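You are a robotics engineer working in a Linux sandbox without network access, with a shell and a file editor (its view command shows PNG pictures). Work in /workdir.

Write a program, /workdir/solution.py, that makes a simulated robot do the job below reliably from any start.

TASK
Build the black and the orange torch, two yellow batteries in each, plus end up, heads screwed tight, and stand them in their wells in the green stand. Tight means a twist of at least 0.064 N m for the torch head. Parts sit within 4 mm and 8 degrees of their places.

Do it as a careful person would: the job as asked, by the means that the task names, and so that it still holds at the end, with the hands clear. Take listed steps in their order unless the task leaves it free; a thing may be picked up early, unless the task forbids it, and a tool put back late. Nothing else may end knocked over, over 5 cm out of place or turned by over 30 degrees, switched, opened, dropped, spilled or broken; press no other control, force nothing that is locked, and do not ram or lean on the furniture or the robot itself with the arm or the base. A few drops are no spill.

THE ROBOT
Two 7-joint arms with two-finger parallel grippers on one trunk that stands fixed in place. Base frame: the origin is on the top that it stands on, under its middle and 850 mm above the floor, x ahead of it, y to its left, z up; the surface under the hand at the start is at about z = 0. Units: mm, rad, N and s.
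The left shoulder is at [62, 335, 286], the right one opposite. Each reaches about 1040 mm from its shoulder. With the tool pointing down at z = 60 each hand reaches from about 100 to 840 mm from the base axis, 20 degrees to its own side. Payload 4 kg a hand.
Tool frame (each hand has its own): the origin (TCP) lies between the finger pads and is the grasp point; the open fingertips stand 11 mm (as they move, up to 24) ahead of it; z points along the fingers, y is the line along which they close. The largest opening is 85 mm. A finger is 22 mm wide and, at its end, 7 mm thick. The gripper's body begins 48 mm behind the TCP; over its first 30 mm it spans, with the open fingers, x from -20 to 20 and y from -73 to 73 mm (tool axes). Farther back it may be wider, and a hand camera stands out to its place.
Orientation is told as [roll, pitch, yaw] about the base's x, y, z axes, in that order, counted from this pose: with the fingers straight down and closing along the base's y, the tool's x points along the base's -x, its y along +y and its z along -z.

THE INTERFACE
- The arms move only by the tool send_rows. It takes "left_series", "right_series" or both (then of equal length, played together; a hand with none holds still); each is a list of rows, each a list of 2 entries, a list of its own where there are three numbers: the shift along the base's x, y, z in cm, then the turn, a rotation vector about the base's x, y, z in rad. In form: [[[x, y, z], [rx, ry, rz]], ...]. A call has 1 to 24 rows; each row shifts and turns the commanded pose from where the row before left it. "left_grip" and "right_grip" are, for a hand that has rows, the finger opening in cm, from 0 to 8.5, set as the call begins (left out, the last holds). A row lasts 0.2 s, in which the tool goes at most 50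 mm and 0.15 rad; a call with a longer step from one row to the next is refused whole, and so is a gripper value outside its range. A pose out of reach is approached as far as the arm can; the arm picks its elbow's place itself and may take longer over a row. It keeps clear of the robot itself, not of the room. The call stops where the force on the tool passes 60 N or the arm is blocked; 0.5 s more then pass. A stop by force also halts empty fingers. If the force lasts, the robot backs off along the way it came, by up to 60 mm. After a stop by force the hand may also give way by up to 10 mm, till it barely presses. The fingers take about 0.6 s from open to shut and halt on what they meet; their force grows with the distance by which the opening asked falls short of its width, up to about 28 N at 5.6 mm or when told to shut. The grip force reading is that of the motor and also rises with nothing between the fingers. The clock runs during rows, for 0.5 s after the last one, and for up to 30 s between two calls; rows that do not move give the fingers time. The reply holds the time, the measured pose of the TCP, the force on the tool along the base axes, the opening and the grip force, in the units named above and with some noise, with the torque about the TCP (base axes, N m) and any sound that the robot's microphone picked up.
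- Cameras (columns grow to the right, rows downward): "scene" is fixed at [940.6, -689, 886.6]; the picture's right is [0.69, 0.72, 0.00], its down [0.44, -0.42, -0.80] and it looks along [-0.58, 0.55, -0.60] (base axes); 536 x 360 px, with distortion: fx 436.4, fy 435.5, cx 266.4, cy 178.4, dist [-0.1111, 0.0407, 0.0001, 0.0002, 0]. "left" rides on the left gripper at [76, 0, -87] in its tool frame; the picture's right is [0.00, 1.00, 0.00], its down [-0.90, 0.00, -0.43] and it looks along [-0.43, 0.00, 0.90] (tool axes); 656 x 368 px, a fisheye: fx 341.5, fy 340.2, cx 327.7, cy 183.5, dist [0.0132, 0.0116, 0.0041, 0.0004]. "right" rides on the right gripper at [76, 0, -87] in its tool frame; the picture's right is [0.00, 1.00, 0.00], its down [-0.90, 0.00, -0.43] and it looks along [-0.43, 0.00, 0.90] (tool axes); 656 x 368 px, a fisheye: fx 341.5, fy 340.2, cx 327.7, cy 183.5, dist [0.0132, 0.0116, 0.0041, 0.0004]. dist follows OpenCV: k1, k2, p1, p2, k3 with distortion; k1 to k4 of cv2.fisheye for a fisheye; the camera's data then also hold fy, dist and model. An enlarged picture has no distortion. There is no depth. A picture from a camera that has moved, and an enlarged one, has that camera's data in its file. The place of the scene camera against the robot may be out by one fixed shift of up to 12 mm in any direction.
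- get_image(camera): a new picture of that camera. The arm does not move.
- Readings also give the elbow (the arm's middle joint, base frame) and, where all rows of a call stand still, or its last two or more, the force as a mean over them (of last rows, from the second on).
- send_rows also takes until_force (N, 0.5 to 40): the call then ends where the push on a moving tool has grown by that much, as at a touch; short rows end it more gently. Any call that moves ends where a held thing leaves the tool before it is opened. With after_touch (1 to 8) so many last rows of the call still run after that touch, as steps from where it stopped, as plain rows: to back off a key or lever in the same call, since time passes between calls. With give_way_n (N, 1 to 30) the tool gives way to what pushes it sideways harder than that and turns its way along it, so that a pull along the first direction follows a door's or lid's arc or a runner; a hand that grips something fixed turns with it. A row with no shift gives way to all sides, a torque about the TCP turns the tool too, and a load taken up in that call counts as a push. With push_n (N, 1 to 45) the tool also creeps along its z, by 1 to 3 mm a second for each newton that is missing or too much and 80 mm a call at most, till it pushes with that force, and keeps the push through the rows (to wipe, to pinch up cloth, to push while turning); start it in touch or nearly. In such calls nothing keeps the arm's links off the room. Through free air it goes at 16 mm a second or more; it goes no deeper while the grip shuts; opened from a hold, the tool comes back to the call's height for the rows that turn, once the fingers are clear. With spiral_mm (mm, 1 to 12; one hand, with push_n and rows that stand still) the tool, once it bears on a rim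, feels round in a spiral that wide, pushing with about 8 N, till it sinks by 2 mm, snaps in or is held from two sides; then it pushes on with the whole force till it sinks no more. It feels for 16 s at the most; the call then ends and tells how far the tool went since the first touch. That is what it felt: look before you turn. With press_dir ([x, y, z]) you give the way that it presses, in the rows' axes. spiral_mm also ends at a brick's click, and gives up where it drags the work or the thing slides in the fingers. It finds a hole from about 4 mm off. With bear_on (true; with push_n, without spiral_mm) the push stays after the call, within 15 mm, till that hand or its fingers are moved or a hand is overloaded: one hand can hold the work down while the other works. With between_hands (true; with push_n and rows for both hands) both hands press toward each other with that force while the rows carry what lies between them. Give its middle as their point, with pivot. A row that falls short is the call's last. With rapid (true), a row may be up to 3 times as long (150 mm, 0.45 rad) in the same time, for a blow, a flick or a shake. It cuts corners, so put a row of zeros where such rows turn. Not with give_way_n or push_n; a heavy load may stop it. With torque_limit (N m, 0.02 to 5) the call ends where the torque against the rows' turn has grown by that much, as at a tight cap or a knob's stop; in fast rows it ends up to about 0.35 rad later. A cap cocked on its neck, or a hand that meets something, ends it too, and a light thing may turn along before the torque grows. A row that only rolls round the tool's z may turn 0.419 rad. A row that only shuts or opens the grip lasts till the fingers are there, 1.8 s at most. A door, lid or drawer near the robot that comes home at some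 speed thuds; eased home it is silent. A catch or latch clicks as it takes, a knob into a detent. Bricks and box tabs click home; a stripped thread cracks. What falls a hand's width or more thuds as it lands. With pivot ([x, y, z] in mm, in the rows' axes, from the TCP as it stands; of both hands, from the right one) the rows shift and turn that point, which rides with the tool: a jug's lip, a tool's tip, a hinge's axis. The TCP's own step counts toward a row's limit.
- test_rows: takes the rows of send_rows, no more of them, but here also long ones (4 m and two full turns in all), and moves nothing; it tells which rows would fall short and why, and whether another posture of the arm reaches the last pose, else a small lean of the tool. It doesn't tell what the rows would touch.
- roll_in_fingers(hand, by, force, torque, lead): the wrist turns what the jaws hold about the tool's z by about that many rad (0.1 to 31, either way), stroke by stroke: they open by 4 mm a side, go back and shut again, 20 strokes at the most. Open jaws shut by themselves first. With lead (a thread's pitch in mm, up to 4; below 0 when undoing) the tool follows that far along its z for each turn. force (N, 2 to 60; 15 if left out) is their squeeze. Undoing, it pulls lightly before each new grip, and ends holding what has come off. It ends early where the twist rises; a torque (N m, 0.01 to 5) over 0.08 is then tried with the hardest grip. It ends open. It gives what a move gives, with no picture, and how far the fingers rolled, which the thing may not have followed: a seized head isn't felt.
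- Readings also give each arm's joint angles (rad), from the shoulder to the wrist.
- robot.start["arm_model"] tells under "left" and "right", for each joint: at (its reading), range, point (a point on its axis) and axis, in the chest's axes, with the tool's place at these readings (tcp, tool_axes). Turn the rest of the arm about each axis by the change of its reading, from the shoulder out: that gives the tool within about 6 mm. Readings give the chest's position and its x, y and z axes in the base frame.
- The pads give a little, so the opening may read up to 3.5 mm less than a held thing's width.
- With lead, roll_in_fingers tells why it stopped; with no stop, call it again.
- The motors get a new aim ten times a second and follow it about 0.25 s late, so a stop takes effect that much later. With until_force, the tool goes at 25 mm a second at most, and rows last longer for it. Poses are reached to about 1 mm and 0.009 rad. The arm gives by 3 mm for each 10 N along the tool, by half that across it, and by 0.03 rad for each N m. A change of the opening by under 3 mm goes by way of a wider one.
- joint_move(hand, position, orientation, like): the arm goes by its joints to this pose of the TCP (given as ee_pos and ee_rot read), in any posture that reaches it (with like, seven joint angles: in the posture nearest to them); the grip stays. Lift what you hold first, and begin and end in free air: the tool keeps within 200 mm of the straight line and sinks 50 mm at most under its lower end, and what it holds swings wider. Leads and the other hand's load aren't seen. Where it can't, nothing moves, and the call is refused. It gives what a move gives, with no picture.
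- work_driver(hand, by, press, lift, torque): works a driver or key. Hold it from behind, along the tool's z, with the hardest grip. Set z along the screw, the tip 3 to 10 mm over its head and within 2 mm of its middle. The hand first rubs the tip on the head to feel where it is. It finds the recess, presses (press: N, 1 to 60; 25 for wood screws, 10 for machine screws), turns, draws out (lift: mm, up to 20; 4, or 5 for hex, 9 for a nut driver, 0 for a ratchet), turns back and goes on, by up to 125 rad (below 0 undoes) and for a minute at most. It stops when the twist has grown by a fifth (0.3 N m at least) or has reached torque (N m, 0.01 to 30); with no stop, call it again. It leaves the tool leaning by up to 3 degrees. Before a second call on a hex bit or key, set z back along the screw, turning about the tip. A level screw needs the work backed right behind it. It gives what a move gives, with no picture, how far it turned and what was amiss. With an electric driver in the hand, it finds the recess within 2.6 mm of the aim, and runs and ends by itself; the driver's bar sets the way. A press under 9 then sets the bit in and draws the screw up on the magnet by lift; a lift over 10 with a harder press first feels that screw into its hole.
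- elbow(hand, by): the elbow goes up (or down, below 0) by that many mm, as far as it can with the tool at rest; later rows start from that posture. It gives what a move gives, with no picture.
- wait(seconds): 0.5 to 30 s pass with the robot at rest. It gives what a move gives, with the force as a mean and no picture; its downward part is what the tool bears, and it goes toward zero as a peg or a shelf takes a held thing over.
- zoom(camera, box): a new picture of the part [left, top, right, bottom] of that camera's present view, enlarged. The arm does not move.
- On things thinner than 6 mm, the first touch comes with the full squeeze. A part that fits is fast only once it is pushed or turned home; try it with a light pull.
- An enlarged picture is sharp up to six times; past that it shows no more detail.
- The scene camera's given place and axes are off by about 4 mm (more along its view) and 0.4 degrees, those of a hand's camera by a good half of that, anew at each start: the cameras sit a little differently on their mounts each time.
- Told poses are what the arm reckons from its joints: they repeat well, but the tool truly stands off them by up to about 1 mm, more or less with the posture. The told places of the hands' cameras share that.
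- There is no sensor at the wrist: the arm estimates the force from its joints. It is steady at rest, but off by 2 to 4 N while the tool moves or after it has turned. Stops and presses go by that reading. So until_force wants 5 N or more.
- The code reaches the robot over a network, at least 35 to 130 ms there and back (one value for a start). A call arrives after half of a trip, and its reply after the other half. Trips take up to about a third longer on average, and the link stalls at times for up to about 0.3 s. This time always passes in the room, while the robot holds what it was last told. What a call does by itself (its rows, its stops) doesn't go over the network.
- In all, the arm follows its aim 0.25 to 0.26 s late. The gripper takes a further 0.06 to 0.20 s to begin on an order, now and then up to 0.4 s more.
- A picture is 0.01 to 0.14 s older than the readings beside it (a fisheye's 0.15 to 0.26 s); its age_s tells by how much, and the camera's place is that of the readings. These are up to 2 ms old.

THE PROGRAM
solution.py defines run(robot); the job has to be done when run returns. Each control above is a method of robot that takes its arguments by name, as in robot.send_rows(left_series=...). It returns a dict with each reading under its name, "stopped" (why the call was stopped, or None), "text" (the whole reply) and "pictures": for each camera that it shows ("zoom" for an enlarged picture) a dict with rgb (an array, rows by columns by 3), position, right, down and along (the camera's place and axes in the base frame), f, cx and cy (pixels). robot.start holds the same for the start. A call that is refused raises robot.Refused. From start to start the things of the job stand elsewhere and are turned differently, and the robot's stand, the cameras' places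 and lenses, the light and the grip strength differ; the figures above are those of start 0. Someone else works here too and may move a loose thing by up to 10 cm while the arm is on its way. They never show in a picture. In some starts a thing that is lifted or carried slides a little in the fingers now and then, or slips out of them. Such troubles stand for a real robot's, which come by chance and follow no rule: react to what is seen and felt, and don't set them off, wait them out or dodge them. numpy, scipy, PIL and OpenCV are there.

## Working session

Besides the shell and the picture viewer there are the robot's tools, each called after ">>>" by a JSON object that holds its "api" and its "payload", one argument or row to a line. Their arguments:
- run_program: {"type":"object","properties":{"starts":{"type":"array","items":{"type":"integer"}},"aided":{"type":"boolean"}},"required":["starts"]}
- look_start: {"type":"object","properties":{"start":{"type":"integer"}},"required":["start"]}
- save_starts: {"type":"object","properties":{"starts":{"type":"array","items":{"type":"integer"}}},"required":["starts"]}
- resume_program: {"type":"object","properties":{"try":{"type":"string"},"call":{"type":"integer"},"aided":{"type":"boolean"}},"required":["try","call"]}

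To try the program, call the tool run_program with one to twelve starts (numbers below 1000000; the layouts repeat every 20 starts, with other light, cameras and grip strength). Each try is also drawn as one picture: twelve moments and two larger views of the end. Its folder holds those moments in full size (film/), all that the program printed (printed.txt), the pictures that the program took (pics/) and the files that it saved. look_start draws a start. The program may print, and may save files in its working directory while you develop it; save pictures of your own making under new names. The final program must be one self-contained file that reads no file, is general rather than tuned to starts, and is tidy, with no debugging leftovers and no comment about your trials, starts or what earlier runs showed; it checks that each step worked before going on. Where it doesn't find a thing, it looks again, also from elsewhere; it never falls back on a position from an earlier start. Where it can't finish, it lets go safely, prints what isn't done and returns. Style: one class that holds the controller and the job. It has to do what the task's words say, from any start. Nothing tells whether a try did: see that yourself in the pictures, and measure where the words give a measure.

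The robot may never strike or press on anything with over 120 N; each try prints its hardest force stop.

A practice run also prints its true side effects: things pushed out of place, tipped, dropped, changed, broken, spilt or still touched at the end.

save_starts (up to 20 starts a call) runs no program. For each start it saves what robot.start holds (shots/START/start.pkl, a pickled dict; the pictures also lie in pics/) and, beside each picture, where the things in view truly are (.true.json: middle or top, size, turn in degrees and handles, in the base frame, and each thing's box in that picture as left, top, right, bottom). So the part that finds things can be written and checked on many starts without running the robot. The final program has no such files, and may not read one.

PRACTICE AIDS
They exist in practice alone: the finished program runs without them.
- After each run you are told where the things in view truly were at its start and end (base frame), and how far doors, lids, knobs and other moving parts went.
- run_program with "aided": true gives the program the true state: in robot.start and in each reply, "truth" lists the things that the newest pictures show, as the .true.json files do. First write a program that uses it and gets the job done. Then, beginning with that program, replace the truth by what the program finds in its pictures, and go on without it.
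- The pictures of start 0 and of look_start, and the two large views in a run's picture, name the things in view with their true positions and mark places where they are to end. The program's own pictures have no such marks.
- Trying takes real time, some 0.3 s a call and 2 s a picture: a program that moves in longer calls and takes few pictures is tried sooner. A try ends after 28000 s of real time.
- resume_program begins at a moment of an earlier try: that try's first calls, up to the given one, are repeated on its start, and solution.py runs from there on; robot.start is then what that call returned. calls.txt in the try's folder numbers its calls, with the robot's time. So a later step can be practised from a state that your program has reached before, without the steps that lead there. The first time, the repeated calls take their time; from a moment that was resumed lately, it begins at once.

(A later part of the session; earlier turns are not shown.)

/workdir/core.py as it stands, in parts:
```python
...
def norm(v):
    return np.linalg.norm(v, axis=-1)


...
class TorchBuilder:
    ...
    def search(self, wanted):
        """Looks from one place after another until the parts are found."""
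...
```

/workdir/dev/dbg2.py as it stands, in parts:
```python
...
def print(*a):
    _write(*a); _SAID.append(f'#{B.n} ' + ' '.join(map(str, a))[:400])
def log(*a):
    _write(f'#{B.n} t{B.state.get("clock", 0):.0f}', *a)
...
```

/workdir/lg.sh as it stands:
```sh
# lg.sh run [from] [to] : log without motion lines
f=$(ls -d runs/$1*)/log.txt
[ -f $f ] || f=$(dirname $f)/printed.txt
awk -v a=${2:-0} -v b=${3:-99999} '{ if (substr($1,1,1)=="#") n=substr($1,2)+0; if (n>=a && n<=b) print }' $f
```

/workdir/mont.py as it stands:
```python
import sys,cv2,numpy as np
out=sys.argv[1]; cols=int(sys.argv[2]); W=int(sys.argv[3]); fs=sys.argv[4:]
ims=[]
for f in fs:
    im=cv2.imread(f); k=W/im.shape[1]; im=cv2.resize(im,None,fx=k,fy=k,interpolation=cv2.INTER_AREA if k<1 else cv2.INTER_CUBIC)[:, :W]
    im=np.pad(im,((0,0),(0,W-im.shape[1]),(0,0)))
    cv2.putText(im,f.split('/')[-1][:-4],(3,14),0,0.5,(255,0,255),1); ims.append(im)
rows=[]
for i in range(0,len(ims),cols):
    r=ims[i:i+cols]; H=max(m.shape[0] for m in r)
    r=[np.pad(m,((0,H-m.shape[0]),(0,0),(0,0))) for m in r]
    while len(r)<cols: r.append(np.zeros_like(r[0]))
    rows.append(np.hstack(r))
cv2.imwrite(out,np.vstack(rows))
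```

```bash
cd /workdir && cat src/e_job.py
```

```text
    # Handling

    @staticmethod
    def off_floor(part, positions, axes, width):
        """The positions, raised as needed to keep the fingers off what a part rests on."""
        lowest = positions[:, 2] + fingertip(width) * axes[:, 2, 2] - np.abs(axes[:, 2, :2]) @ [11, width / 2 + 12]
        return positions + np.outer(np.maximum(part.floor + 2.5 - lowest, 0), UP)

    def side_grasps(self, part, tilts):
        """Grasps all round a part near its top: positions, axes, ways out, tilts against the part's axis, and the width.

        With a tilt above zero the camera sees the part more from the side.
        """
        tilt, toward = np.repeat(tilts, 24)[:, None], np.tile(around(part.axis, 24), (len(tilts), 1))
        axes = frame(-part.axis * np.cos(tilt) - toward * np.sin(tilt), toward * np.cos(tilt) - part.axis * np.sin(tilt))
        fair = (axes[:, 2, 2] < -0.4) & (np.abs(axes[:, 2, 1]) < 0.28)
        axes, tilt, width = axes[fair], tilt[fair], 2 * part.radius
        positions = part.top - (FINGER_REACH - fingertip(width) * np.cos(tilt) - 11 * np.abs(np.sin(tilt))) * part.axis
        ways_out = 0 * positions + (part.axis if part.sunk else UP)
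        return self.off_floor(part, positions, axes, width), axes, ways_out, tilt[:, 0], width

    def end_grasps(self, part):
        """Such grasps by the two ends of a lying part, with their tilts about its axis."""
        tilt = np.radians(np.tile(np.arange(-60, 61, 15), 2))
        ways_out = turn(np.outer(tilt, part.axis)) @ across(UP, part.axis)
        axes = frame(-ways_out, np.cross(np.outer(np.repeat([-1, 1], len(tilt) // 2), part.axis), ways_out))
        positions = part.middle + (fingertip(part.length) - 8) * ways_out
        return self.off_floor(part, positions, axes, part.length), axes, ways_out, tilt, part.length

    @staticmethod
    def takings(hold):
        """The axes, in the frame of the tool that holds a part, with which the other hand can take it by its top."""
        axes, holder = frame(-hold.axis, around(hold.axis, 4)), hand_spheres(hold.widths[0])
        gaps = [sphere_gaps(placed(hand_spheres(2 * hold.radius + play), np.tile(hold.top + back * hold.axis, (4, 1)), axes), holder)
                for play, back in ((0, 0), (22, 0), (22, 30))]
        return axes[(np.min(gaps, axis=0) > 2) & (not hold.by_ends)]

    def clear_grasps(self, part, hands, tilts):
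        """All grasps for which there is room, each with a cost and its tilt, the cheapest first.

        For a fallen part, those that graze the margin round its neighbours come last.
        """
        kinds = [self.side_grasps(part, tilts), self.side_grasps(part.reversed, tilts)]
        if part.lying and part.length > 100:
            kinds.append(self.side_grasps(replace(part.reversed, top=part.foot + 30 * part.axis), np.radians([-90, 90])))
        elif part.lying:
            kinds.append(self.end_grasps(part))
        options = []
        for hand in hands:
            for kind, (positions, axes, ways_out, tilt, width) in enumerate(kinds):
                costs = np.minimum(np.abs(tilt) * 4, 5) + self.effort(hand, positions, axes)
                costs += 15 * np.abs(axes[:, 2, 1]) * part.lying + 3 * ((tilt < -0.4) | (tilt > 1.1)) * (kind == 0)
                for vain in part.vain_axes:
                    costs += 5 * (np.abs(axes[:, :, 1] @ vain[:, 1]) > 0.9) + 5 * (np.sum(axes * vain, axis=(1, 2)) > 2.75)
                for play in (20.0, 11.0, 6.0):
                    gaps = [self.room(hand, positions + rise * ways_out, axes, width + play, [part])
                            for rise in (0, 15, max(70, part.sunk + 35))]
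                    total = costs + 40 / play + np.maximum(20 - np.minimum(gaps[1], gaps[2] - 10), 0) / 4
                    least = np.min(gaps, axis=0)
                    total += np.clip(4 - gaps[0], 0, 4) * (not part.lying) + (least <= 0.5) * (40 - 4 * np.clip(least, -5, 1))
                    options += [(total[i], abs(tilt[i]), Grasp(hand, positions[i], axes[i], ways_out[i], width + play, kind == 0))
                                for i in np.flatnonzero(least > (-3.5 if part.lying else 0.5))]
        return sorted(options, key=lambda option: option[0])

    def plan_grasp(self, part, seat, hands=HANDS, tilts=np.radians(np.arange(-90, 91, 15))):
        """The best grasp: if it may be, one by the top with which the hand can take the part straight to the seat.

        Next come those from which it is stood up anew or passes to the other hand, last those that only move it.
        """
        axial = replace(part, top=np.zeros(3), axis=-UP, key=None)
        onward = {hand: self.seat_poses(OTHER[hand], axial, seat)[2].min() if seat else np.inf for hand in hands}
        least, best = np.inf, None
        for cost, tilt, grasp in self.clear_grasps(part, hands, tilts):
            if cost > least:
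                break
            hold = part.gripped(grasp.position, grasp.axes)
            if not grasp.direct:
                cost += 4 + min(onward[grasp.hand], 8) if len(self.takings(hold)) else 25
            elif seat:
                further = self.seat_poses(grasp.hand, hold, seat)[2].min()
                grasp.direct = bool(np.isfinite(further))
                cost += further if grasp.direct else 8 if tilt < 1.1 or part.length > 100 else 25
            if cost < least:
                least, best = cost, grasp
        if best is None:
            raise Trouble(f'no hand can grip the {part}')
        return best

    def seat_poses(self, hand, hold, seat):
        """Tool poses that bring the held part's foot to the mouth of a seat, and their costs (inf: it can't be)."""
        keys = around(seat.axis, 24) if seat.key is None or hold.key is None else seat.key[None]
        positions, axes = hold.tool_poses(seat.top + hold.length * seat.axis, seat.axis, keys)
        opening = 2 * hold.radius + 16
        things = [part for part in self.parts if part.top is not None and norm(part.top - seat.top) < 10]
        gaps = [self.room(hand, positions - depth * seat.axis, axes, opening, things)
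                for depth in (seat.depth - (14 if seat.outline else 3), -40)]
        costs = self.strain(hand, positions + 40 * seat.axis, axes) + np.maximum(30 - gaps[1], 0) / 10
        return positions, axes, np.where(np.min(gaps, axis=0) > 6, costs, np.inf)

    def approach(self, part, seat, **limits):
        """Sets the open fingers of a fitting hand about a part. Returns the grasp."""
        if part.top is None:
            self.search([part])
        if part.lying:
            self.examine_end(part)
        try:
            grasp = self.plan_grasp(part, seat, **limits)
        except Trouble:
            if not part.sunk:
                part.missed.append(part.middle)
                part.lose()
            raise
        hand = grasp.hand
        self.park(OTHER[hand])
        self.grip(hand, grasp.opening)
        try:
            self.hover(hand, grasp.position + 70 * grasp.way_out, grasp.axes, part.outline, part.top, part.axis)
            self.examine(hand, part)
            self.park(OTHER[hand])
            grasp = self.plan_grasp(part, seat, hands=[hand], **limits)
            above = grasp.position + (2 * part.radius + 8 if part.lying else FINGER_REACH + 9) * grasp.way_out
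            self.grip(hand, grasp.opening)
            self.go(hand, above, grasp.axes)
            self.settle(hand, above, grasp.axes, grasp.way_out)
            stopped = all(self.line(hand, grasp.position, grasp.axes, step=4, until_force=7) for _ in range(2))
            if stopped and norm(self.position(hand) - grasp.position) > 3:
                self.move(hand, above + 20 * grasp.way_out)
                raise Trouble(f'the {hand} hand met something beside the {part}')
        except Trouble:
            part.vain_axes += [grasp.axes] * (part.top is not None)
            raise
        return grasp

    def take(self, hand, part, pose):
        """Shuts the fingers on a part at this pose. Returns whether they hold it."""
        opening = self.opening(hand)
        self.grip(hand, 0)
        hold = pose.gripped(self.position(hand), self.axes(hand))
        if not hold.widths[0] - 6 < self.opening(hand) < hold.widths[1] + 3:
            self.grip(hand, opening)
            return False
        if not hold.by_ends:
            hold.top, hold.axis = hold.top * [1, 0, 1], unit(hold.axis * [1, 0, 1])
        self.held[hand], self.hold[hand] = part, hold
        return True

    def pick(self, part, seat):
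        grasp = self.approach(part, seat)
        hand, self.taken_by[grasp.hand] = grasp.hand, grasp
        held = self.take(hand, part, part)
        self.shift(hand, (part.sunk + 35) * grasp.way_out, step=12)
        if not held:
            raise Trouble(f'the {hand} hand missed the {part}')
        if part.lying and not self.hold[hand].by_ends:
            self.gauge(hand)

    def meeting(self, giver):
        """Poses of both hands at which the part that one holds can pass to the other."""
        taker, hold = OTHER[giver], self.hold[giver]
        tops = np.array([[x, y, z] for x in (260.0, 320, 380) for y in (-70, 0, 70) for z in (190, 260, 330)])
        directions = unit([[x, SIDE[taker], z] for x in (-0.6, -0.3, 0, 0.3, 0.6) for z in (-0.5, 0, 0.5)])
        poses = [(*hold.tool_poses(top, axis, around(axis, 12)), np.tile(top, (12, 1)), np.tile(axis, (12, 1)))
                 for top in tops for axis in directions]
        takings = self.takings(hold)
        positions, axes, tops, directions = (np.concatenate(column * len(takings)) for column in zip(*poses))
        taking = axes @ np.repeat(takings, len(axes) // len(takings), axis=0)
        stops = [(giver, positions, axes), (giver, positions - 80 * axes[:, :, 2], axes), (taker, tops, taking),
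                 (taker, tops + 90 * directions, taking)]
        ease = np.min([np.minimum(self.reach_margin(*stop), 100 * (ROLL_LIMIT - np.abs(self.roll(*stop))))
                       for stop in stops], axis=0)
        best = np.argsort(tops[:, 2] / 30 + 6 * angle(axes[:, :, 2], -UP) - np.minimum(ease, 35))[:200]
        gaps = np.min([self.room(hand, p[best], a[best], 65) for hand, p, a in stops], axis=0)
        if gaps.max() < 15:
            raise Trouble('the hands cannot meet')
        index = best[np.argmax(gaps >= min(30, gaps.max()))]
        return positions[index], axes[index], taking[index]

    def hand_over(self, giver):
        """Passes a part that is held by its foot to the other hand, which takes it by its top."""
        taker, part = OTHER[giver], self.held[giver]
        position, axes, taking = self.meeting(giver)
        self.park(taker)
        self.go(giver, position, axes)
        self.grip(taker, 2 * part.radius + 22)
        pose = self.load(giver)
        self.go(taker, pose.top + 170 * pose.axis, taking)
        try:
            self.move(taker, pose.top + 65 * pose.axis, taking)
            self.check_hold(giver)
            fingers = placed(hand_spheres(self.opening(giver)), self.position(giver), self.axes(giver))
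            view = dict(self.close_up(taker, pose.top, pose.radius + 22), cover=fingers)
            plane = square_to(pose.axis)
            top = match(view, pose.outline, [(pose.top, pose.axis, grid(*(16 * plane), step=1.2))], 1.2)[1]
            found = fit([view], pose.outline, top, pose.axis, np.vstack([20 * plane, 3 * pose.axis]), 0.06 * plane,
                        reaches=(2.5, 1.5, 0.8, 0.5))
            if found.share < 0.45:
                raise Trouble(f'the {part} does not show in the {giver} hand')
            pose.top, pose.axis = found.top, found.axis
            pose.key = find_tab(view, pose) if part.kind == 'barrel' else None
            taking = frame(-pose.axis, taking[:, 0])
            goal = pose.top - (FINGER_REACH - fingertip(2 * part.radius)) * pose.axis
            self.settle(taker, goal + 32 * pose.axis, taking, pose.axis)
            self.line(taker, goal, taking, step=4, until_force=7)
            self.check_hold(giver)
            if norm(self.position(taker) - goal) > 4 or not self.take(taker, part, pose):
                raise Trouble(f'the {taker} hand missed the {part}')
        except Trouble:
            self.shift(taker, -110 * self.axes(taker)[:, 2])
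            raise
        self.taken_by.pop(taker, None)
        self.release(giver, 22)
        self.shift(giver, -80 * self.axes(giver)[:, 2])
        self.park(giver)

    def depth(self, hand, seat):
        """How deep the foot of the held part is in a seat."""
        return (seat.top - self.load(hand).foot) @ seat.axis

    def lower(self, hand, seat, depth):
        """Lowers the held part gently along a seat's axis, until it is that deep or bears. Returns how deep it is."""
        reached = [self.depth(hand, seat)] * 2
        while self.line(hand, self.position(hand) - (depth - reached[-1]) * seat.axis, step=2, until_force=5):
            reached.append(self.depth(hand, seat))
            if reached[-1] > seat.depth - 2 or reached[-1] < reached[-3 if reached[-1] > 20 else -2] + 1.5:
                break
        return self.depth(hand, seat)

    def feel_in(self, hand, seat):
        """Feels round on the rim of a seat, pushing lightly, until the held part sinks in."""
        self.call('send_rows', **{hand + '_series': [STILL] * 3}, push_n=4, spiral_mm=4, press_dir=(-seat.axis).tolist())
        self.check_hold(hand)

    def turn_in(self, hand, seat, goal):
        """Turns a barrel whose switch bears on the tube a little to either side, to find the slot. Returns its depth."""
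        position, axes, pivot = self.position(hand) + 2.5 * seat.axis, self.axes(hand), self.load(hand).top
        for by in (0.05, -0.05, 0.1, -0.1, 0.16, -0.16, 0.22, -0.22):
            rotation = turn(by * seat.axis)
            self.move(hand, pivot + rotation @ (position - pivot), rotation @ axes)
            if self.lower(hand, seat, goal) > SWITCH_LEVEL + 5:
                break
        return self.depth(hand, seat)

    def align(self, hand, seat, height):
        """Sets the held part in line with a seat, its foot that high over the mouth."""
        hold = self.hold[hand]
        axes = swing(self.load(hand).axis, seat.axis) @ self.axes(hand)
        if seat.key is not None:
            axes = turn(seat.axis * angle_about(seat.axis, axes @ hold.key, seat.key)) @ axes
        mouth = seat.top - axes @ hold.foot
        self.go(hand, mouth + 28 * seat.axis, axes)
        self.settle(hand, mouth + height * seat.axis, axes, seat.axis)

    def insert(self, hand, seat):
        """Puts the held part into a seat and lets it go."""
        part = self.held[hand]
        self.park(OTHER[hand])
        positions, axes, costs = self.seat_poses(hand, self.hold[hand], seat)
        best = np.argmin(costs + self.effort(hand, positions, axes))
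        self.hover(hand, positions[best] + 38 * seat.axis, axes[best], OUTLINES[seat.outline], seat.top, seat.axis)
        if not self.gauge(hand) or (seat.key is not None and self.hold[hand].key is None):
            raise Trouble(f'it does not show how the {part} sits in the hand')
        view = dict(self.close_up(hand, seat.top, 36), cover=self.load(hand).spheres())
        found = fit_standing(view, OUTLINES[seat.outline], seat.top, seat.axis, 4.5)
        if found.share > 0.4:
            seat.top = found.top
        elif dot(unit(view['eye'] - seat.top), seat.axis) > 0.6 and found.count > 60:
            raise Trouble(f'the {seat.outline} is not where it was')
        self.align(hand, seat, 6)
        goal = seat.depth + 1.5 * seat.firm
        depth = self.lower(hand, seat, goal)
        for _ in range(3):
            if seat.key is not None and abs(depth - SWITCH_LEVEL) < 5:
                depth = self.turn_in(hand, seat, goal)
            elif depth < seat.depth - (1 if seat.firm else 4):
                self.feel_in(hand, seat)
                depth = self.depth(hand, seat)
                if 3 < depth < seat.depth - 2:
                    depth = self.lower(hand, seat, goal)
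        if depth < seat.depth - (2.8 if seat.firm else 8):
            self.shift(hand, (depth + 30) * seat.axis, step=12)
            raise Trouble(f'the {part} did not go into the {seat.outline}')
        self.release(hand)
        self.shift(hand, 45 * seat.axis, step=20)

    def free_spots(self, hand, seat, room):
        """The spots of the bench that have that much room round them, the handiest first."""
        spots = grid([240, 0, 0], [0, 330, 0], step=30) + [330, 30, 0]
        probes = np.column_stack([spots, np.zeros(len(spots))])[:, None]
        free = np.minimum(box_gaps(probes, np.vstack([self.boxes, MOUNTS])), sphere_gaps(probes, np.concatenate(self.loose_spheres())))
        away = sum(norm(aside(spots - place, UP)) for place in [self.position(hand)] + ([seat.top] if seat else []))
        order = np.argsort(away / 8 - np.minimum(free, room + 35))
        return spots[order[free[order] > room]]

    def set_down(self, hand, seat):
        """Stands the held part on a free spot of the bench from which a hand can take it straight to the seat."""
        part = self.held[hand]
        for spot in self.free_spots(hand, seat, 40)[:80]:
            place = Seat(None, spot, UP, 0.0, True)
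            positions, axes, costs = self.seat_poses(hand, self.hold[hand], place)
            standing = Part(part.colour, part.kind, spot + part.length * UP)
            try:
                if np.isfinite(costs).any() and (not seat or self.plan_grasp(standing, seat).direct):
                    break
            except Trouble:
                continue
        else:
            raise Trouble(f'there is no room to stand the {part} up')
        self.park(OTHER[hand])
        self.go(hand, positions + 38 * UP, axes, costs + self.effort(hand, positions, axes))
        self.align(hand, place, 8 if self.gauge(hand) else 26)
        self.lower(hand, place, 4)
        standing = self.load(hand)
        part.top, part.axis, part.key, part.sunk = standing.foot * [1, 1, 0] + part.length * UP, UP, standing.key, 0.0
        self.release(hand, 20)
        self.shift(hand, 45 * UP, step=20)

    def lay_down(self, hand, seat):
        """Puts the held part on a free spot of the bench, to rest there as it did where it was picked up."""
        part, grasp = self.held[hand], self.taken_by[hand]
        spots = self.free_spots(hand, seat, 20 + part.length / 2)[:10]
        middles = np.repeat(spots, 12, axis=0) + (part.middle[2] - part.floor) * UP
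        turns = turn(np.outer(np.arange(len(middles)) * np.pi / 6, UP))
        positions, axes = middles + turns @ (grasp.position - part.middle), turns @ grasp.axes
        costs = self.effort(hand, positions, axes) + np.arange(len(middles)) / 100
        costs[self.room(hand, positions + 10 * UP, axes, grasp.opening) < 8] = np.inf
        self.park(OTHER[hand])
        best = self.go(hand, positions + 30 * UP, axes, costs)
        self.line(hand, positions[best] - UP, axes[best], step=2, until_force=5)
        part.top, part.axis, part.key = middles[best] + turns[best] @ (part.top - part.middle), turns[best] @ part.axis, None
        part.vain_axes.append(axes[best])
        self.release(hand, 14)
        self.shift(hand, 45 * UP, step=20)

    def put_down(self, hand, seat=None):
        """Stands the held part on the bench or, if the hand can't, lays it down."""
        part = self.held[hand]
        try:
            if self.by_top(hand):
                return self.set_down(hand, seat)
        except Trouble as trouble:
            if not self.held[hand] or hand not in self.taken_by or part.sunk:
                raise
            print(trouble)
        self.lay_down(hand, seat)

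    def can_insert(self, hand, seat):
        """Whether the hand can put what it holds into the seat; a barrel's switch has to show for that."""
        hold = self.hold[hand]
        blind = seat.key is not None and hold.key is None and dot(unit(self.camera[hand]['eye'] - hold.top), hold.axis) < 0.25
        return self.by_top(hand) and not blind and np.isfinite(self.seat_poses(hand, hold, seat)[2]).any()

    def bring(self, part, seat, seated):
        """Takes a part to a seat, turning it over or regripping it as needed, until seated() sees it there."""
        tries, in_doubt = 0, False
        for _ in range(30):
            hand = self.holder(part)
            try:
                if hand is None and in_doubt:
                    in_doubt = False
                    if seated():
                        return
                elif hand is None:
                    tries = 0
                    self.pick(part, seat)
                elif tries < 2 and self.can_insert(hand, seat):
                    tries, in_doubt = tries + 1, True
                    self.insert(hand, seat)
                elif tries < 2 and not self.by_top(hand) and len(self.takings(self.hold[hand])):
                    tries += 1
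                    self.hand_over(hand)
                    tries = 0
                else:
                    in_doubt = False
                    self.put_down(hand, seat)
            except Missing:
                raise
            except Trouble as trouble:
                print(trouble)
        raise Trouble(f'the {part} could not be put into the {seat.outline}')

    # The job

    def survey(self):
        """Finds the furniture and the parts, and works out how the cameras sit."""
        self.find_stand()
        loose = [Part('yellow', 'battery') for _ in range(4)] + [Part('orange', 'barrel'), Part('orange', 'head')]
        barrel = Part('black', 'barrel', self.tube.top + (122 - TUBE_DEPTH) * self.tube.axis, self.tube.axis, sunk=TUBE_DEPTH)
        self.parts = loose + [barrel, Part('black', 'head', self.nest, -UP)]
        self.search(loose)
        error = self.calibrate('right', 'orange well', self.wells['orange'].top, UP)[0].top - self.wells['orange'].top
        for well in self.wells.values():
            well.top = well.top + error
        found, views = self.calibrate('left', 'black rim', barrel.top, barrel.axis)
        barrel.top, barrel.axis = found.top, found.axis
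        tabs = [tab for tab in (find_tab(view, barrel) for view in views) if tab is not None]
        if not tabs:
            raise Trouble("the black barrel's switch is not to be seen")
        self.tube.top, self.tube.axis = found.top - (122 - TUBE_DEPTH) * found.axis, found.axis
        self.tube.key = across(np.median(tabs, axis=0), found.axis)

    def part(self, colour, kind):
        return next(part for part in self.parts if (part.colour, part.kind) == (colour, kind))

    def mount_barrel(self, colour):
        barrel = self.part(colour, 'barrel')
        if not barrel.sunk:
            self.bring(barrel, self.tube, lambda: self.sits(barrel, self.tube, TUBE_DEPTH))

    def load_batteries(self, colour):
        barrel = self.part(colour, 'barrel')
        for count in (1, 2):
            batteries = [part for part in self.parts if part.kind == 'battery']
            battery = min(batteries, key=lambda part: np.inf if part.top is None else norm(part.top - barrel.top))

            def loaded():
                if self.count_batteries(barrel) == count:
                    return True
                battery.lose(battery.near if battery.top is None else barrel.top)
                return False

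            self.bring(battery, Seat(colour + ' rim', barrel.top, barrel.axis, 50 - FINGER_REACH - 3, False), loaded)
            self.parts.remove(battery)

    def fit_head(self, colour):
        barrel, head = self.part(colour, 'barrel'), self.part(colour, 'head')
        rim = Seat(colour + ' rim', barrel.top, barrel.axis, 7.4, True)
        for _ in range(3):
            if not head.sunk:
                self.bring(head, rim, lambda: self.sits(head, rim, rim.depth))
            try:
                self.screw(head, rim)
            except Trouble as trouble:
                print(trouble)
                continue
            self.parts.remove(barrel)
            head.kind, head.top, head.sunk = 'torch', aside(head.top - rim.top, rim.axis) + rim.top + 20 * rim.axis, TUBE_DEPTH
            return
        raise Trouble(f'the {head} could not be screwed on')

    def screw(self, head, rim):
        """Turns the head until the twist rises after the thread's full turn, and tries that twist once more."""
        hand = self.approach(head, None, tilts=np.zeros(1)).hand
        self.grip(hand, 0)
        for _ in range(5 if self.opening(hand) > 2 * head.radius - 6 else 0):
            reply = self.call('roll_in_fingers', hand=hand, by=7.5, force=20, torque=TWIST, lead=2.6)
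            rolled, rose = reply['fingers rolled'], 'twist' in str(reply['stopped'])
            head.turned += rolled
            if rose and head.turned > 4 and rolled < 0.3:
                self.shift(hand, 45 * head.axis, step=20)
                return
            if rose and head.turned <= 4:
                self.call('roll_in_fingers', hand=hand, by=-head.turned - 1, force=20, lead=-2.6)
                head.turned = 0.0
            if head.turned == 0 or not rose:
                self.grip(hand, 0)
                self.feel_in(hand, rim)
        self.grip(hand, 2 * head.radius + 20)
        self.shift(hand, 45 * head.axis, step=20)
        raise Trouble(f'the {head} does not screw tight')

    def stand(self, colour):
        torch, well = self.part(colour, 'torch'), self.wells[colour]
        self.bring(torch, well, lambda: self.sits(torch, well, well.depth))

    def withdraw(self):
        """Sets down what a hand still holds, and takes both hands clear."""
        for hand in HANDS:
            try:
                if self.held[hand]:
                    self.put_down(hand)
            except Trouble as trouble:
                print(trouble)
        for hand in HANDS:
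            try:
                self.park(hand)
            except Trouble as trouble:
                print(trouble)

    def work(self):
        steps = [('find the parts', self.survey, ())]
        for colour in ('black', 'orange'):
            steps += [(f'put the {colour} barrel in the tube', self.mount_barrel, (colour,)),
                      (f'load the {colour} barrel', self.load_batteries, (colour,)),
                      (f'screw on the {colour} head', self.fit_head, (colour,)),
                      (f'stand the {colour} torch in its well', self.stand, (colour,))]
        try:
            while steps:
                steps[0][1](*steps[0][2])
                steps.pop(0)
            print('Both torches are built and stand in their wells.')
        except Trouble as trouble:
            print(f'Stopped: {trouble}. Not done: ' + '; '.join(step[0] for step in steps) + '.')
        self.withdraw()
```

```bash
cd /workdir && ls runs/023_start103 | head -80; cat dev/off.py; cat dev/dbg2.py
```

```text
calls.txt
f004_001.jpg
f004_002.jpg
f006_003.jpg
f007_004.jpg
f008_005.jpg
f018_006.jpg
f030_007.jpg
f031_008.jpg
f035_009.jpg
f037_010.jpg
f040_011.jpg
f043_012.jpg
f045_013.jpg
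f045_014.jpg
f049_015.jpg
f051_016.jpg
f054_017.jpg
f057_018.jpg
f059_019.jpg
f059_020.jpg
f064_021.jpg
f064_022.jpg
f074_023.jpg
f075_024.jpg
f084_025.jpg
f087_026.jpg
f087_027.jpg
f097_028.jpg
f098_029.jpg
f109_030.jpg
f112_031.jpg
f112_032.jpg
f130_033.jpg
f143_034.jpg
f144_035.jpg
f156_036.jpg
f160_037.jpg
f164_038.jpg
f166_039.jpg
f166_040.jpg
f167_041.jpg
f167_042.jpg
f169_043.jpg
f169_044.jpg
f170_045.jpg
f171_046.jpg
f172_047.jpg
f172_048.jpg
f172_049.jpg
f176_050.jpg
f177_051.jpg
f185_052.jpg
f186_053.jpg
f186_054.jpg
f186_055.jpg
f187_056.jpg
f188_057.jpg
f198_058.jpg
f199_059.jpg
f199_060.jpg
f202_061.jpg
f202_062.jpg
f205_063.jpg
f229_064.jpg
f229_065.jpg
f253_066.jpg
f253_067.jpg
f257_068.jpg
f269_069.jpg
f269_070.jpg
f271_071.jpg
f272_072.jpg
f272_073.jpg
f272_074.jpg
f292_075.jpg
f292_076.jpg
f301_077.jpg
f301_078.jpg
f305_079.jpg
import sys,pickle,glob; sys.path.insert(0,'/workdir')
from core import *
np.set_printoptions(precision=2,suppress=True,linewidth=200)
class Run:
    def __init__(s,k):
        s.d=glob.glob(f'/workdir/runs/{k}*')[0]; x=pickle.load(open(s.d+'/views.pkl','rb')); s.views,s.truths=x[:2]; s.fits=x[2] if len(x)>2 else []
    def view(s,n):
        rgb=cv2.imread(f'{s.d}/v{n:03d}.png')[...,::-1].copy(); return dict(s.views[n],rgb=rgb,planes=colour_planes(rgb))
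def rows(views,outline,top,axis,reach=1.2):
    out=[]
    for row in outline:
        m=[];st=[]
        for v in views:
            if len(contour_in(v,[row],top,axis)[0])==0: continue
            p,n,f,s=edge_points(v,[row],top,axis,reach); m+=list(dot(f-project(v,p),n)/pixels_per_mm(v,top)); st+=list(s)
        m=np.array(m); out.append(f'{row[0]}{row[1]}@{row[2]}: n{len(m)} '+(f'{np.median(m):+.2f} ±{np.median(abs(m-np.median(m))):.2f} s{np.median(st):.2f}' if len(m) else ''))
    return ' | '.join(out)
def draw(view,outline,top,axis,im=None,col=(255,0,255)):
    im=view['rgb'].copy() if im is None else im
    for p in contour_in(view,outline,top,axis)[1]: cv2.circle(im,(int(p[0]*16),int(p[1]*16)),16,col,-1,cv2.LINE_AA,4)
    return im
def sheet(ims,cols,size=500,name='/workdir/v/m.png'):
    ims=[cv2.resize(i,(size,size*i.shape[0]//i.shape[1]),interpolation=cv2.INTER_AREA) for i in ims]; ims=[np.pad(i,((0,size-i.shape[0]),(0,0),(0,0))) for i in ims]; ims+=[0*ims[0]]*(-len(ims)%cols)
    cv2.imwrite(name,np.vstack([np.hstack(ims[i:i+cols]) for i in range(0,len(ims),cols)])[...,::-1])
OFF=[(0,0),(50,-100),(50,-150),(0,0),(50,-50),(0,0),(0,0),(50,-100),(0,0),(0,100),(50,50),(0,0),(50,-50),(50,-50),(0,-50),(50,0),(50,-100),(50,-100),(50,-50),(0,0)]


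# ---- development only ----
import pickle, time as _time, traceback, os
np.set_printoptions(precision=2, suppress=True, linewidth=200)
B = None
class _P(pickle.Pickler):
    def persistent_id(self, o): return o.__name__ if o is Part or o is Seat or o is Grasp else None
class _U(pickle.Unpickler):
    def persistent_load(self, n): return globals()[n]
_print = print; _LOG = []; _SAID = []
def _write(*a):
    if not _LOG: _LOG.append(open('log.txt', 'w'))
    _print(*a, file=_LOG[0], flush=True)
def print(*a):
    _write(*a); _SAID.append(f'#{B.n} ' + ' '.join(map(str, a))[:400])
def log(*a):
    _write(f'#{B.n} t{B.state.get("clock", 0):.0f}', *a)
def draw(view, outline, top, axis, im=None, col=(255, 0, 255)):
    im = view['rgb'].copy() if im is None else im
    for p in contour_in(view, outline, top, axis)[1]:
        cv2.circle(im, (int(p[0] * 16), int(p[1] * 16)), 16, col, -1, cv2.LINE_AA, 4)
    return im
_fit = fit; FITS = []
def fit(views, outline, top, axis, *a, **k):
    f = _fit(views, outline, top, axis, *a, **k)
    name = next(n for n, o in OUTLINES.items() if o is outline)
    if not B.quiet or f.share > .45:
        log(f'      fit {name} top {f.top} axis {f.axis.round(3)} share {f.share:.2f} n {f.count}')
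        B.k += 1; FITS.append((B.n, name, f.top, f.axis, f.share, len(views)))
        im = draw(views[0], outline, f.top, f.axis)
        cv2.putText(im, f'{B.n} {name} {f.share:.2f}', (5, 25), 0, .8, (255, 0, 0), 2)
        cv2.imwrite(f'f{B.n:03d}_{B.k:03d}.jpg', im[..., ::-1])
    return f
class Dev(TorchBuilder):
    n = 0; k = 0; quiet = False; verbose = True; nest_level = 0
    def call(self, control, **a):
        self.n += 1
        try:
            r = super().call(control, **a)
        except Trouble as t:
            log('REFUSED', control, t); raise
        l = self.state
        if 'truth' in r and control in ('zoom', 'get_image'):
            self.truths[self.n] = r['truth']
        if control not in ('zoom', 'get_image'):
            for h in [h for h in HANDS if h + '_series' in a or a.get('hand') == h] or HANDS:
                log(f"        {control[:4]} {h[0]} n{len(a.get(h+'_series',[]))} p{l[h+'_ee_pos']} F{l[h+'_wrist_force']} w{l[h+'_grip_width']} g{l[h+'_grasp_force']} e{norm(self.posture(h,self.position(h),self.axes(h)[:,2])[0]-l[h+'_elbow']):.0f} q{np.round(l[h+'_joint angles'],1).tolist() if len(a.get(h+'_series',[0]*9))>3 else ''}",
                    {k: v for k, v in a.items() if 'series' not in k and k not in ('hand', 'press_dir', 'position', 'orientation', 'like')} or '', ('STOP ' + l['stopped']) if l['stopped'] else '')
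            ex = [x for x in r['text'].split('\n') if not x.startswith(('clock', 'left_', 'right_', 'chest', 'left joints allow', 'right joints allow', 'stopped'))]
            ex = [x for x in ex if not x.startswith('hardest')]
            if ex: log('        >>', ex)
            if any('leant' in x or 'struck' in x for x in ex): print(ex)
        return r
    def make_view(self, camera, picture):
        v = super().make_view(camera, picture)
        self.views[self.n] = {k: x for k, x in v.items() if k not in ('planes', 'rgb')}
        if self.n: cv2.imwrite(f'v{self.n:03d}.png', v['rgb'][..., ::-1])
        return v
    def recognise(self, *a):
        self.quiet = True
        try: return super().recognise(*a)
        finally: self.quiet = False
    def snap(self, tag):
        d = {k: v for k, v in self.__dict__.items() if k not in ('robot', 'views', 'truths')}
        d['state'] = {k: v for k, v in d['state'].items() if k != 'pictures'}
        d['camera'] = {c: {k: x for k, x in v.items() if k != 'planes'} for c, v in d['camera'].items()}
        with open(f's{self.n:03d}_{tag}.pkl', 'wb') as f: _P(f).dump(d)
def _short(x):
    if isinstance(x, Part): return f'<{x} {x.top} {x.axis}>'
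    if isinstance(x, Seat): return f'<seat {x.outline} {x.top}>'
    if isinstance(x, Grasp): return f'<grasp {x.hand} {x.position} z{x.axes[:,2]} x{x.axes[:,0]} o{x.opening} {x.direct}>'
    if isinstance(x, Fit): return f'<fit {x.top} {x.axis.round(3)} {x.share:.2f} m{x.mount.round(4)}>'
    if isinstance(x, (list, tuple)): return '[' + ' '.join(map(_short, x[:8])) + ']'
    if isinstance(x, dict) or callable(x): return '.'
    if isinstance(x, np.ndarray): return str(x) if x.size < 4 else '..'
    return f'{x:.2f}' if isinstance(x, float) else str(x)
def _wrap(name, snap=False):
    inner = getattr(Dev, name)
    def f(self, *a, **k):
        if snap: self.snap(name)
        log(' ' * self.nest_level + name, *map(_short, a)); self.nest_level += 1
        try:
            r = inner(self, *a, **k)
            if r is not None: log(' ' * self.nest_level + '=', _short(r))
            if name == 'gauge': log(' ' * self.nest_level + 'hold', _short(self.hold[a[0]]), self.hold[a[0]].key)
            if name == 'examine': log(' ' * self.nest_level + 'key', a[1].key)
            if name == 'calibrate': log('camera', self.camera[a[0]]['eye'])
            return r
        finally: self.nest_level -= 1
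    setattr(Dev, name, f)
for _n in ('mount_barrel', 'load_batteries', 'fit_head', 'stand', 'bring'): _wrap(_n, True)
for _n in ('spot_wells calibrate search recognise examine confirm sits count_batteries gauge plan_grasp take pick hand_over lower '
           'feel_in insert set_down screw withdraw examine_end turn_in put_down lay_down').split(): _wrap(_n)
_wr = Dev.winding_route
def _winding(self, *a):
    r = _wr(self, *a); log(' ' * self.nest_level + 'winding_route', a[0], a[1], None if r is None else len(r[0])); return r
Dev.winding_route = _winding
def begin(robot, snap=None):
    global B
    Dev.views = {}; Dev.truths = {}
    if snap:
        B = Dev.__new__(Dev); B.__dict__.update(_U(open(snap, 'rb')).load()); B.robot = robot; B.nest_level = 0
        B.state = {**B.state, **robot.start}
    else:
        B = Dev(robot)
    return B
def finish():
    pickle.dump((B.views, B.truths, FITS), open('views.pkl', 'wb'))
    log('END cpu', round(_time.process_time()))
    _print('\n'.join(x[:90] if len(_SAID) > 4 and 'Traceback' not in x else x for x in (_SAID if len(_SAID) < 9 else _SAID[:5] + _SAID[-3:])))
```

```bash
cd /workdir && R=runs/023_start103 && python3 mont.py v/m.png 3 480 $R/f098_029.jpg $R/f109_030.jpg $R/f143_034.jpg $R/f144_035.jpg $R/f156_036.jpg $R/f164_038.jpg && sh lg.sh 023_start103 40 110 | grep -E "fit|insert|lower|feel" | cut -c1-200
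```

```text
#40 t45       fit orange well top [ 398.08 -267.74   40.02] axis [-0. -0.  1.] share 1.00 n 219
#43 t50       fit orange well top [ 397.52 -265.48   39.33] axis [-0. -0.  1.] share 1.00 n 219
#45 t52       fit orange well top [ 396.27 -264.16   39.87] axis [ 0. -0.  1.] share 1.00 n 219
#45 t52       fit orange well top [ 395.32 -266.92   40.  ] axis [-0. -0.  1.] share 1.00 n 1095
#45 t52  = [<fit [ 395.32 -266.92   40.  ] [-0. -0.  1.] 1.00 m[-2.85 -0.36 -0.38  0.    0.    0.  ]> [. . . . .]]
#49 t59       fit black rim top [341.44 262.29 222.89] axis [ 0.07 -0.12  0.99] share 0.93 n 105
#51 t61       fit black rim top [342.02 262.09 223.8 ] axis [ 0.07 -0.12  0.99] share 0.92 n 105
#54 t65       fit black rim top [343.88 262.76 223.7 ] axis [ 0.07 -0.12  0.99] share 0.90 n 105
#57 t69       fit black rim top [343.62 264.34 223.96] axis [ 0.07 -0.12  0.99] share 0.92 n 105
#59 t71       fit black rim top [343.16 265.27 223.53] axis [ 0.07 -0.12  0.99] share 0.83 n 106
#59 t71       fit black rim top [342.48 263.7  221.65] axis [ 0.07 -0.12  0.99] share 0.92 n 526
#59 t71  = [<fit [342.48 263.7  221.65] [ 0.07 -0.12  0.99] 0.92 m[-0.52  0.06  3.12 -0.   -0.01 -0.  ]> [. . . . .]]
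#64 t78       fit yellow battery top [213.74 198.79  49.97] axis [ 0. -0.  1.] share 0.98 n 145
#64 t78       fit yellow battery top [215.49 197.17  -0.02] axis [-0.  0. -1.] share 0.55 n 137
#71 t88   insert left <seat black rim [342.48 263.7  221.65]>
#74 t91       fit yellow battery top [349.05 253.72 307.38] axis [ 0.1  -0.14  0.98] share 0.98 n 130
#75 t91       fit black rim top [342.45 263.79 221.64] axis [ 0.07 -0.12  0.99] share 0.91 n 104
#79 t95    lower left <seat black rim [342.46 263.78 221.66]> 24.00
#84 t102       fit black rim top [342.82 263.33 221.58] axis [ 0.07 -0.12  0.99] share 0.99 n 139
#87 t106       fit yellow battery top [216.09  46.06  49.98] axis [0. 0. 1.] share 0.91 n 149
#87 t106       fit yellow battery top [216.31  45.58   0.03] axis [-0. -0. -1.] share 0.70 n 141
#94 t115   insert left <seat black rim [342.82 263.33 221.58]>
#97 t120       fit yellow battery top [350.06 252.32 307.01] axis [ 0.1  -0.13  0.99] share 0.99 n 128
#98 t120       fit black rim top [342.6  263.17 221.56] axis [ 0.07 -0.12  0.99] share 0.91 n 104
#102 t124    lower left <seat black rim [342.61 263.17 221.57]> 24.00
#104 t127    feel_in left <seat black rim [342.61 263.17 221.57]>
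#109 t138       fit black rim top [344.   262.97 221.45] axis [ 0.07 -0.12  0.99] share 0.91 n 139
#109 t138 fit_head black
```

View /workdir/v/m.png

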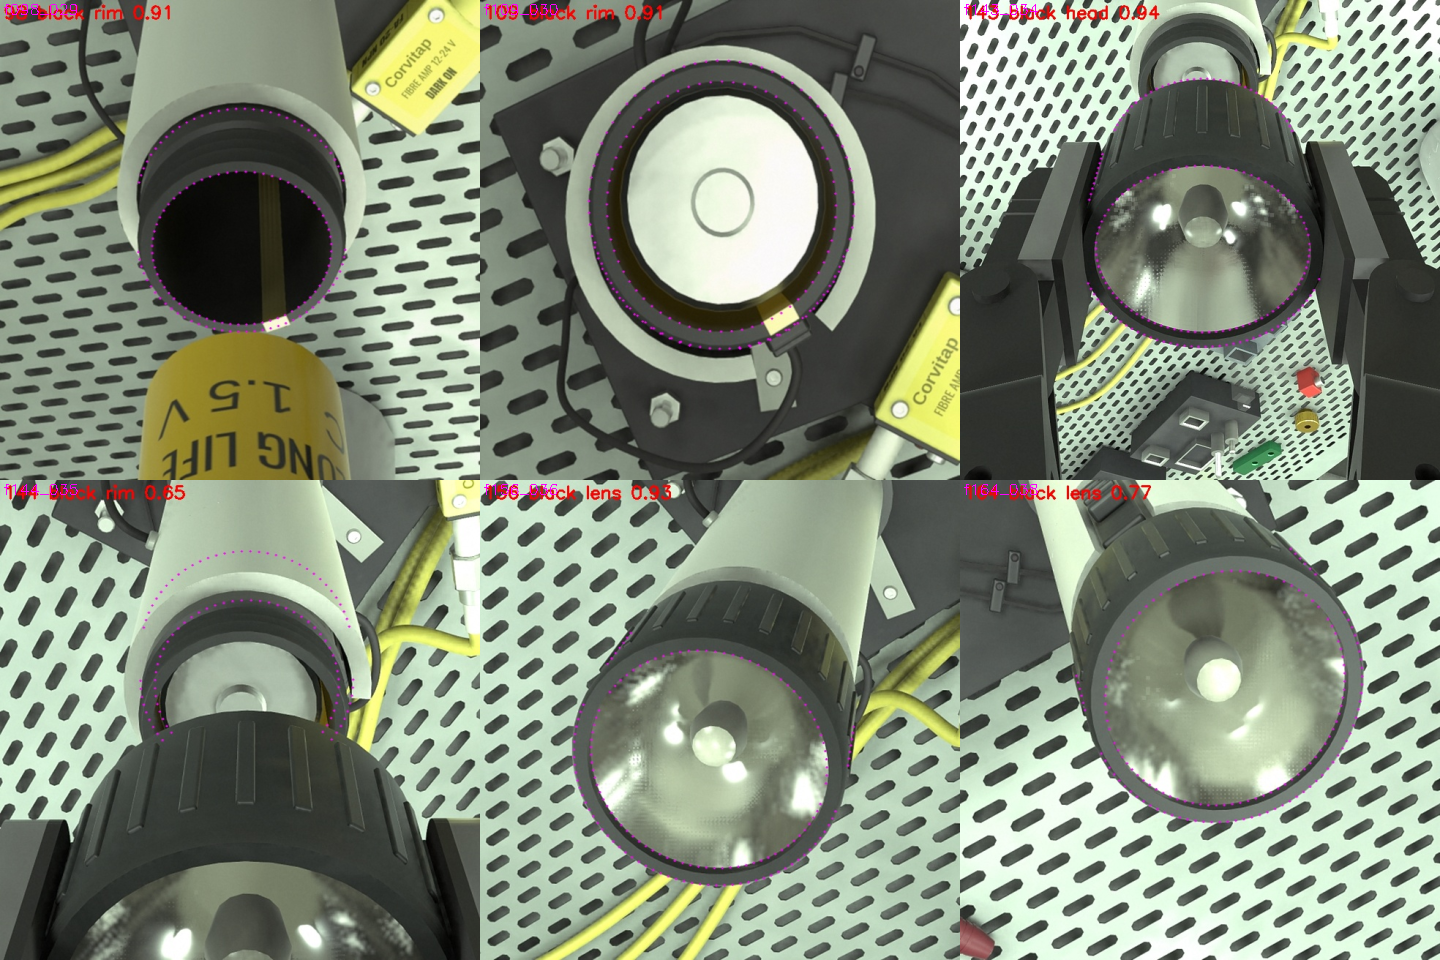

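```bash
cd /workdir && cat > dev/rim.py <<'E'
import re,glob,sys,numpy as np
np.set_printoptions(precision=1,suppress=True)
rows=[]
for f in sorted(glob.glob('runs/02[0-9]*/log.txt')+glob.glob('runs/01[6-9]*/log.txt')):
    L=open(f).read().split('\n')
    for i,l in enumerate(L):
        m=re.search(r'insert (\w+) <seat (.*?) \[(.*?)\]>',l)
        if not m: continue
        s=np.array(m[3].split(),float); part=None
        for k in L[i+1:i+25]:
            if 'lower ' in k: break
            h=re.search(r'hold <(\w+ \w+)',k)
            if h: part=h[1]
            g=re.search(r'fit '+m[2]+r' top \[(.*?)\].*share (\S+) n (\d+)',k)
            if g and part:
                d=np.array(g[1].split(),float)-s
                rows.append((part,m[2],np.linalg.norm(d),float(g[2]),int(g[3]),m[1],f.split('/')[1],l.split()[0],d))
from collections import defaultdict
G=defaultdict(list)
for r in rows: G[r[:2]].append(r)
for k,v in G.items():
    d=np.array([r[2] for r in v]); s=np.array([r[3] for r in v]); n=np.array([r[4] for r in v])
    print(k,len(v),'shift',np.percentile(d,[50,90,100]),'share',np.percentile(s*100,[0,10,50]),'n',np.percentile(n,[0,10,50]))
    for r in sorted(v,key=lambda r:-r[2])[:4]: print('    ',f'{r[2]:.1f}',*r[3:])
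E
python3 dev/rim.py; sed -n '/^def fit_standing/,/^def fit_lying/p' src/b_vision.py; sed -n '/^def match/,/^def /p' src/b_vision.py
```

```text
('yellow battery', 'black rim') 118 shift [0.5 1.1 5. ] share [ 0. 86. 91.] n [ 31. 100. 108.]
     5.0 0.03 38 left 018_start60 #112 [1.4 4.7 0.5]
     2.9 0.03 38 left 017_start60 #102 [2.  2.1 0.1]
     2.9 0.03 38 left 017_start60 #107 [2.  2.1 0.1]
     1.7 0.94 104 right 020_start73 #106 [ 1.4 -0.9 -0.3]
('black head', 'black rim') 55 shift [0.8 1.4 5.8] share [53.  71.8 91. ] n [ 40.   80.6 108. ]
     5.8 0.65 63 right 023_start103 #139 [ 2.3 -5.2 -0.8]
     2.3 0.92 108 left 020_start68 #124 [1.7 1.5 0. ]
     2.2 0.86 108 left 023_start93 #140 [ 0.2 -2.2 -0.3]
     1.5 0.85 108 right 017_start53 #124 [-0.1  1.5  0.2]
('black torch', 'black well') 56 shift [0.9 1.5 2.1] share [ 88. 100. 100.] n [168. 174. 201.]
     2.1 1.0 172 left 022_start90 #178 [ 1.   1.8 -0.1]
     2.0 1.0 220 right 020_start72 #164 [ 0.4 -2.  -0.1]
     1.7 1.0 179 left 022_start88 #179 [ 1.  -1.4  0.1]
     1.6 1.0 220 left 020_start73 #182 [0.3 1.6 0.1]
('orange barrel', 'tube') 55 shift [0.6 1.4 1.9] share [67. 87. 91.] n [ 49. 134. 138.]
     1.9 0.95 135 right 017_start58 #180 [-1.7 -0.8 -0. ]
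     1.6 0.88 135 right 017_start64 #184 [ 1.  -1.2 -0.3]
     1.5 0.91 175 right 017_start59 #183 [-0.5  1.4  0.2]
     1.5 0.91 175 right 020_start79 #207 [-1.   1.   0.2]
('yellow battery', 'orange rim') 104 shift [0.5 1.4 2.2] share [87. 92. 98.] n [ 82. 103. 104.]
     2.2 1.0 100 right 020_start79 #235 [-0.7  2.1  0.3]
     1.9 0.99 109 left 017_start53 #214 [-0.6 -1.8 -0.2]
     1.8 0.96 108 right 022_start87 #251 [ 1.3 -1.2 -0.3]
     1.8 0.99 90 right 023_start101 #203 [-0.9  1.5  0.2]
('orange head', 'orange rim') 52 shift [0.6 1.1 2.2] share [83.  87.3 97.5] n [106. 106. 108.]
     2.2 0.94 108 left 020_start71 #317 [-0.3 -2.2 -0.2]
     1.6 0.95 108 left 017_start61 #253 [ 1.2 -1.1 -0.2]
     1.6 0.92 108 left 023_start101 #272 [ 0.2 -1.6 -0.3]
     1.3 0.98 109 left 020_start72 #266 [-0.6 -1.2 -0.1]
('orange torch', 'orange well') 52 shift [0.6 1.8 3.2] share [ 59. 100. 100.] n [ 50.  62. 161.]
     3.2 0.98 62 left 017_start58 #286 [ 2.9 -1.3  0.1]
     2.5 1.0 50 left 017_start53 #297 [-2.3 -0.8  0. ]
     1.9 1.0 153 left 017_start54 #291 [1.6 1.  0. ]
     1.9 1.0 82 left 020_start73 #316 [-1.   1.6 -0. ]
def fit_standing(view, outline, top, axis, span, doubt=0.2):
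    """Finds an outline of known level and axis within span (mm) of where it is expected.

    doubt tells by about how much its level may seem to be off.
    """
    plane, sight, start = square_to(axis), unit(top - view['eye']), top
    for reach, step in ((span, 1.2), (2.0, 0.5)):
        start = match(view, outline, [(start, axis, grid(*(reach * plane), step=step))], step)[1]
    found = fit([view], outline, start, axis, np.vstack([20 * plane, doubt * sight]), 0.002 * plane)
    sight = found.top - view['eye']
    return replace(found, top=found.top + sight * dot(top - found.top, axis) / dot(sight, axis))


def fit_lying(view, outline, top, axis, length, span, sweep):
def match(view, outline, guesses, blur):
    """Tries guesses (top, axis, shifts) of an outline's place. Returns the best one's score, top and axis.

    Each point counts for it where it lies on an edge that is blur (mm) wide, and against it where not.
    """
    width = max(1.0, blur * pixels_per_mm(view, guesses[0][0]))
    planes = {row[3]: cv2.GaussianBlur(view['planes'][row[3]], (0, 0), 0.7 * width) for row in outline}
    best = -np.inf, guesses[0][0], guesses[0][1]
    for top, axis, shifts in guesses:
        points, _, normal, plane, sign = contour_in(view, outline, top, axis)
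        if len(points) < 20:
            continue
        pixels, step = project(view, points[:, None] + shifts), width * normal[:, None]
        slope = sample_planes(planes, plane, pixels + step) - sample_planes(planes, plane, pixels - step)
        slope = np.where(sign[:, None] == 0, np.abs(slope), slope * sign[:, None])
        scores = np.sum(np.tanh(slope / 0.15) - 0.3, axis=0)
        if scores.max() > best[0]:
            best = scores.max(), top + shifts[np.argmax(scores)], axis
    return best


def edge_points(view, outline, top, axis, reach):
```

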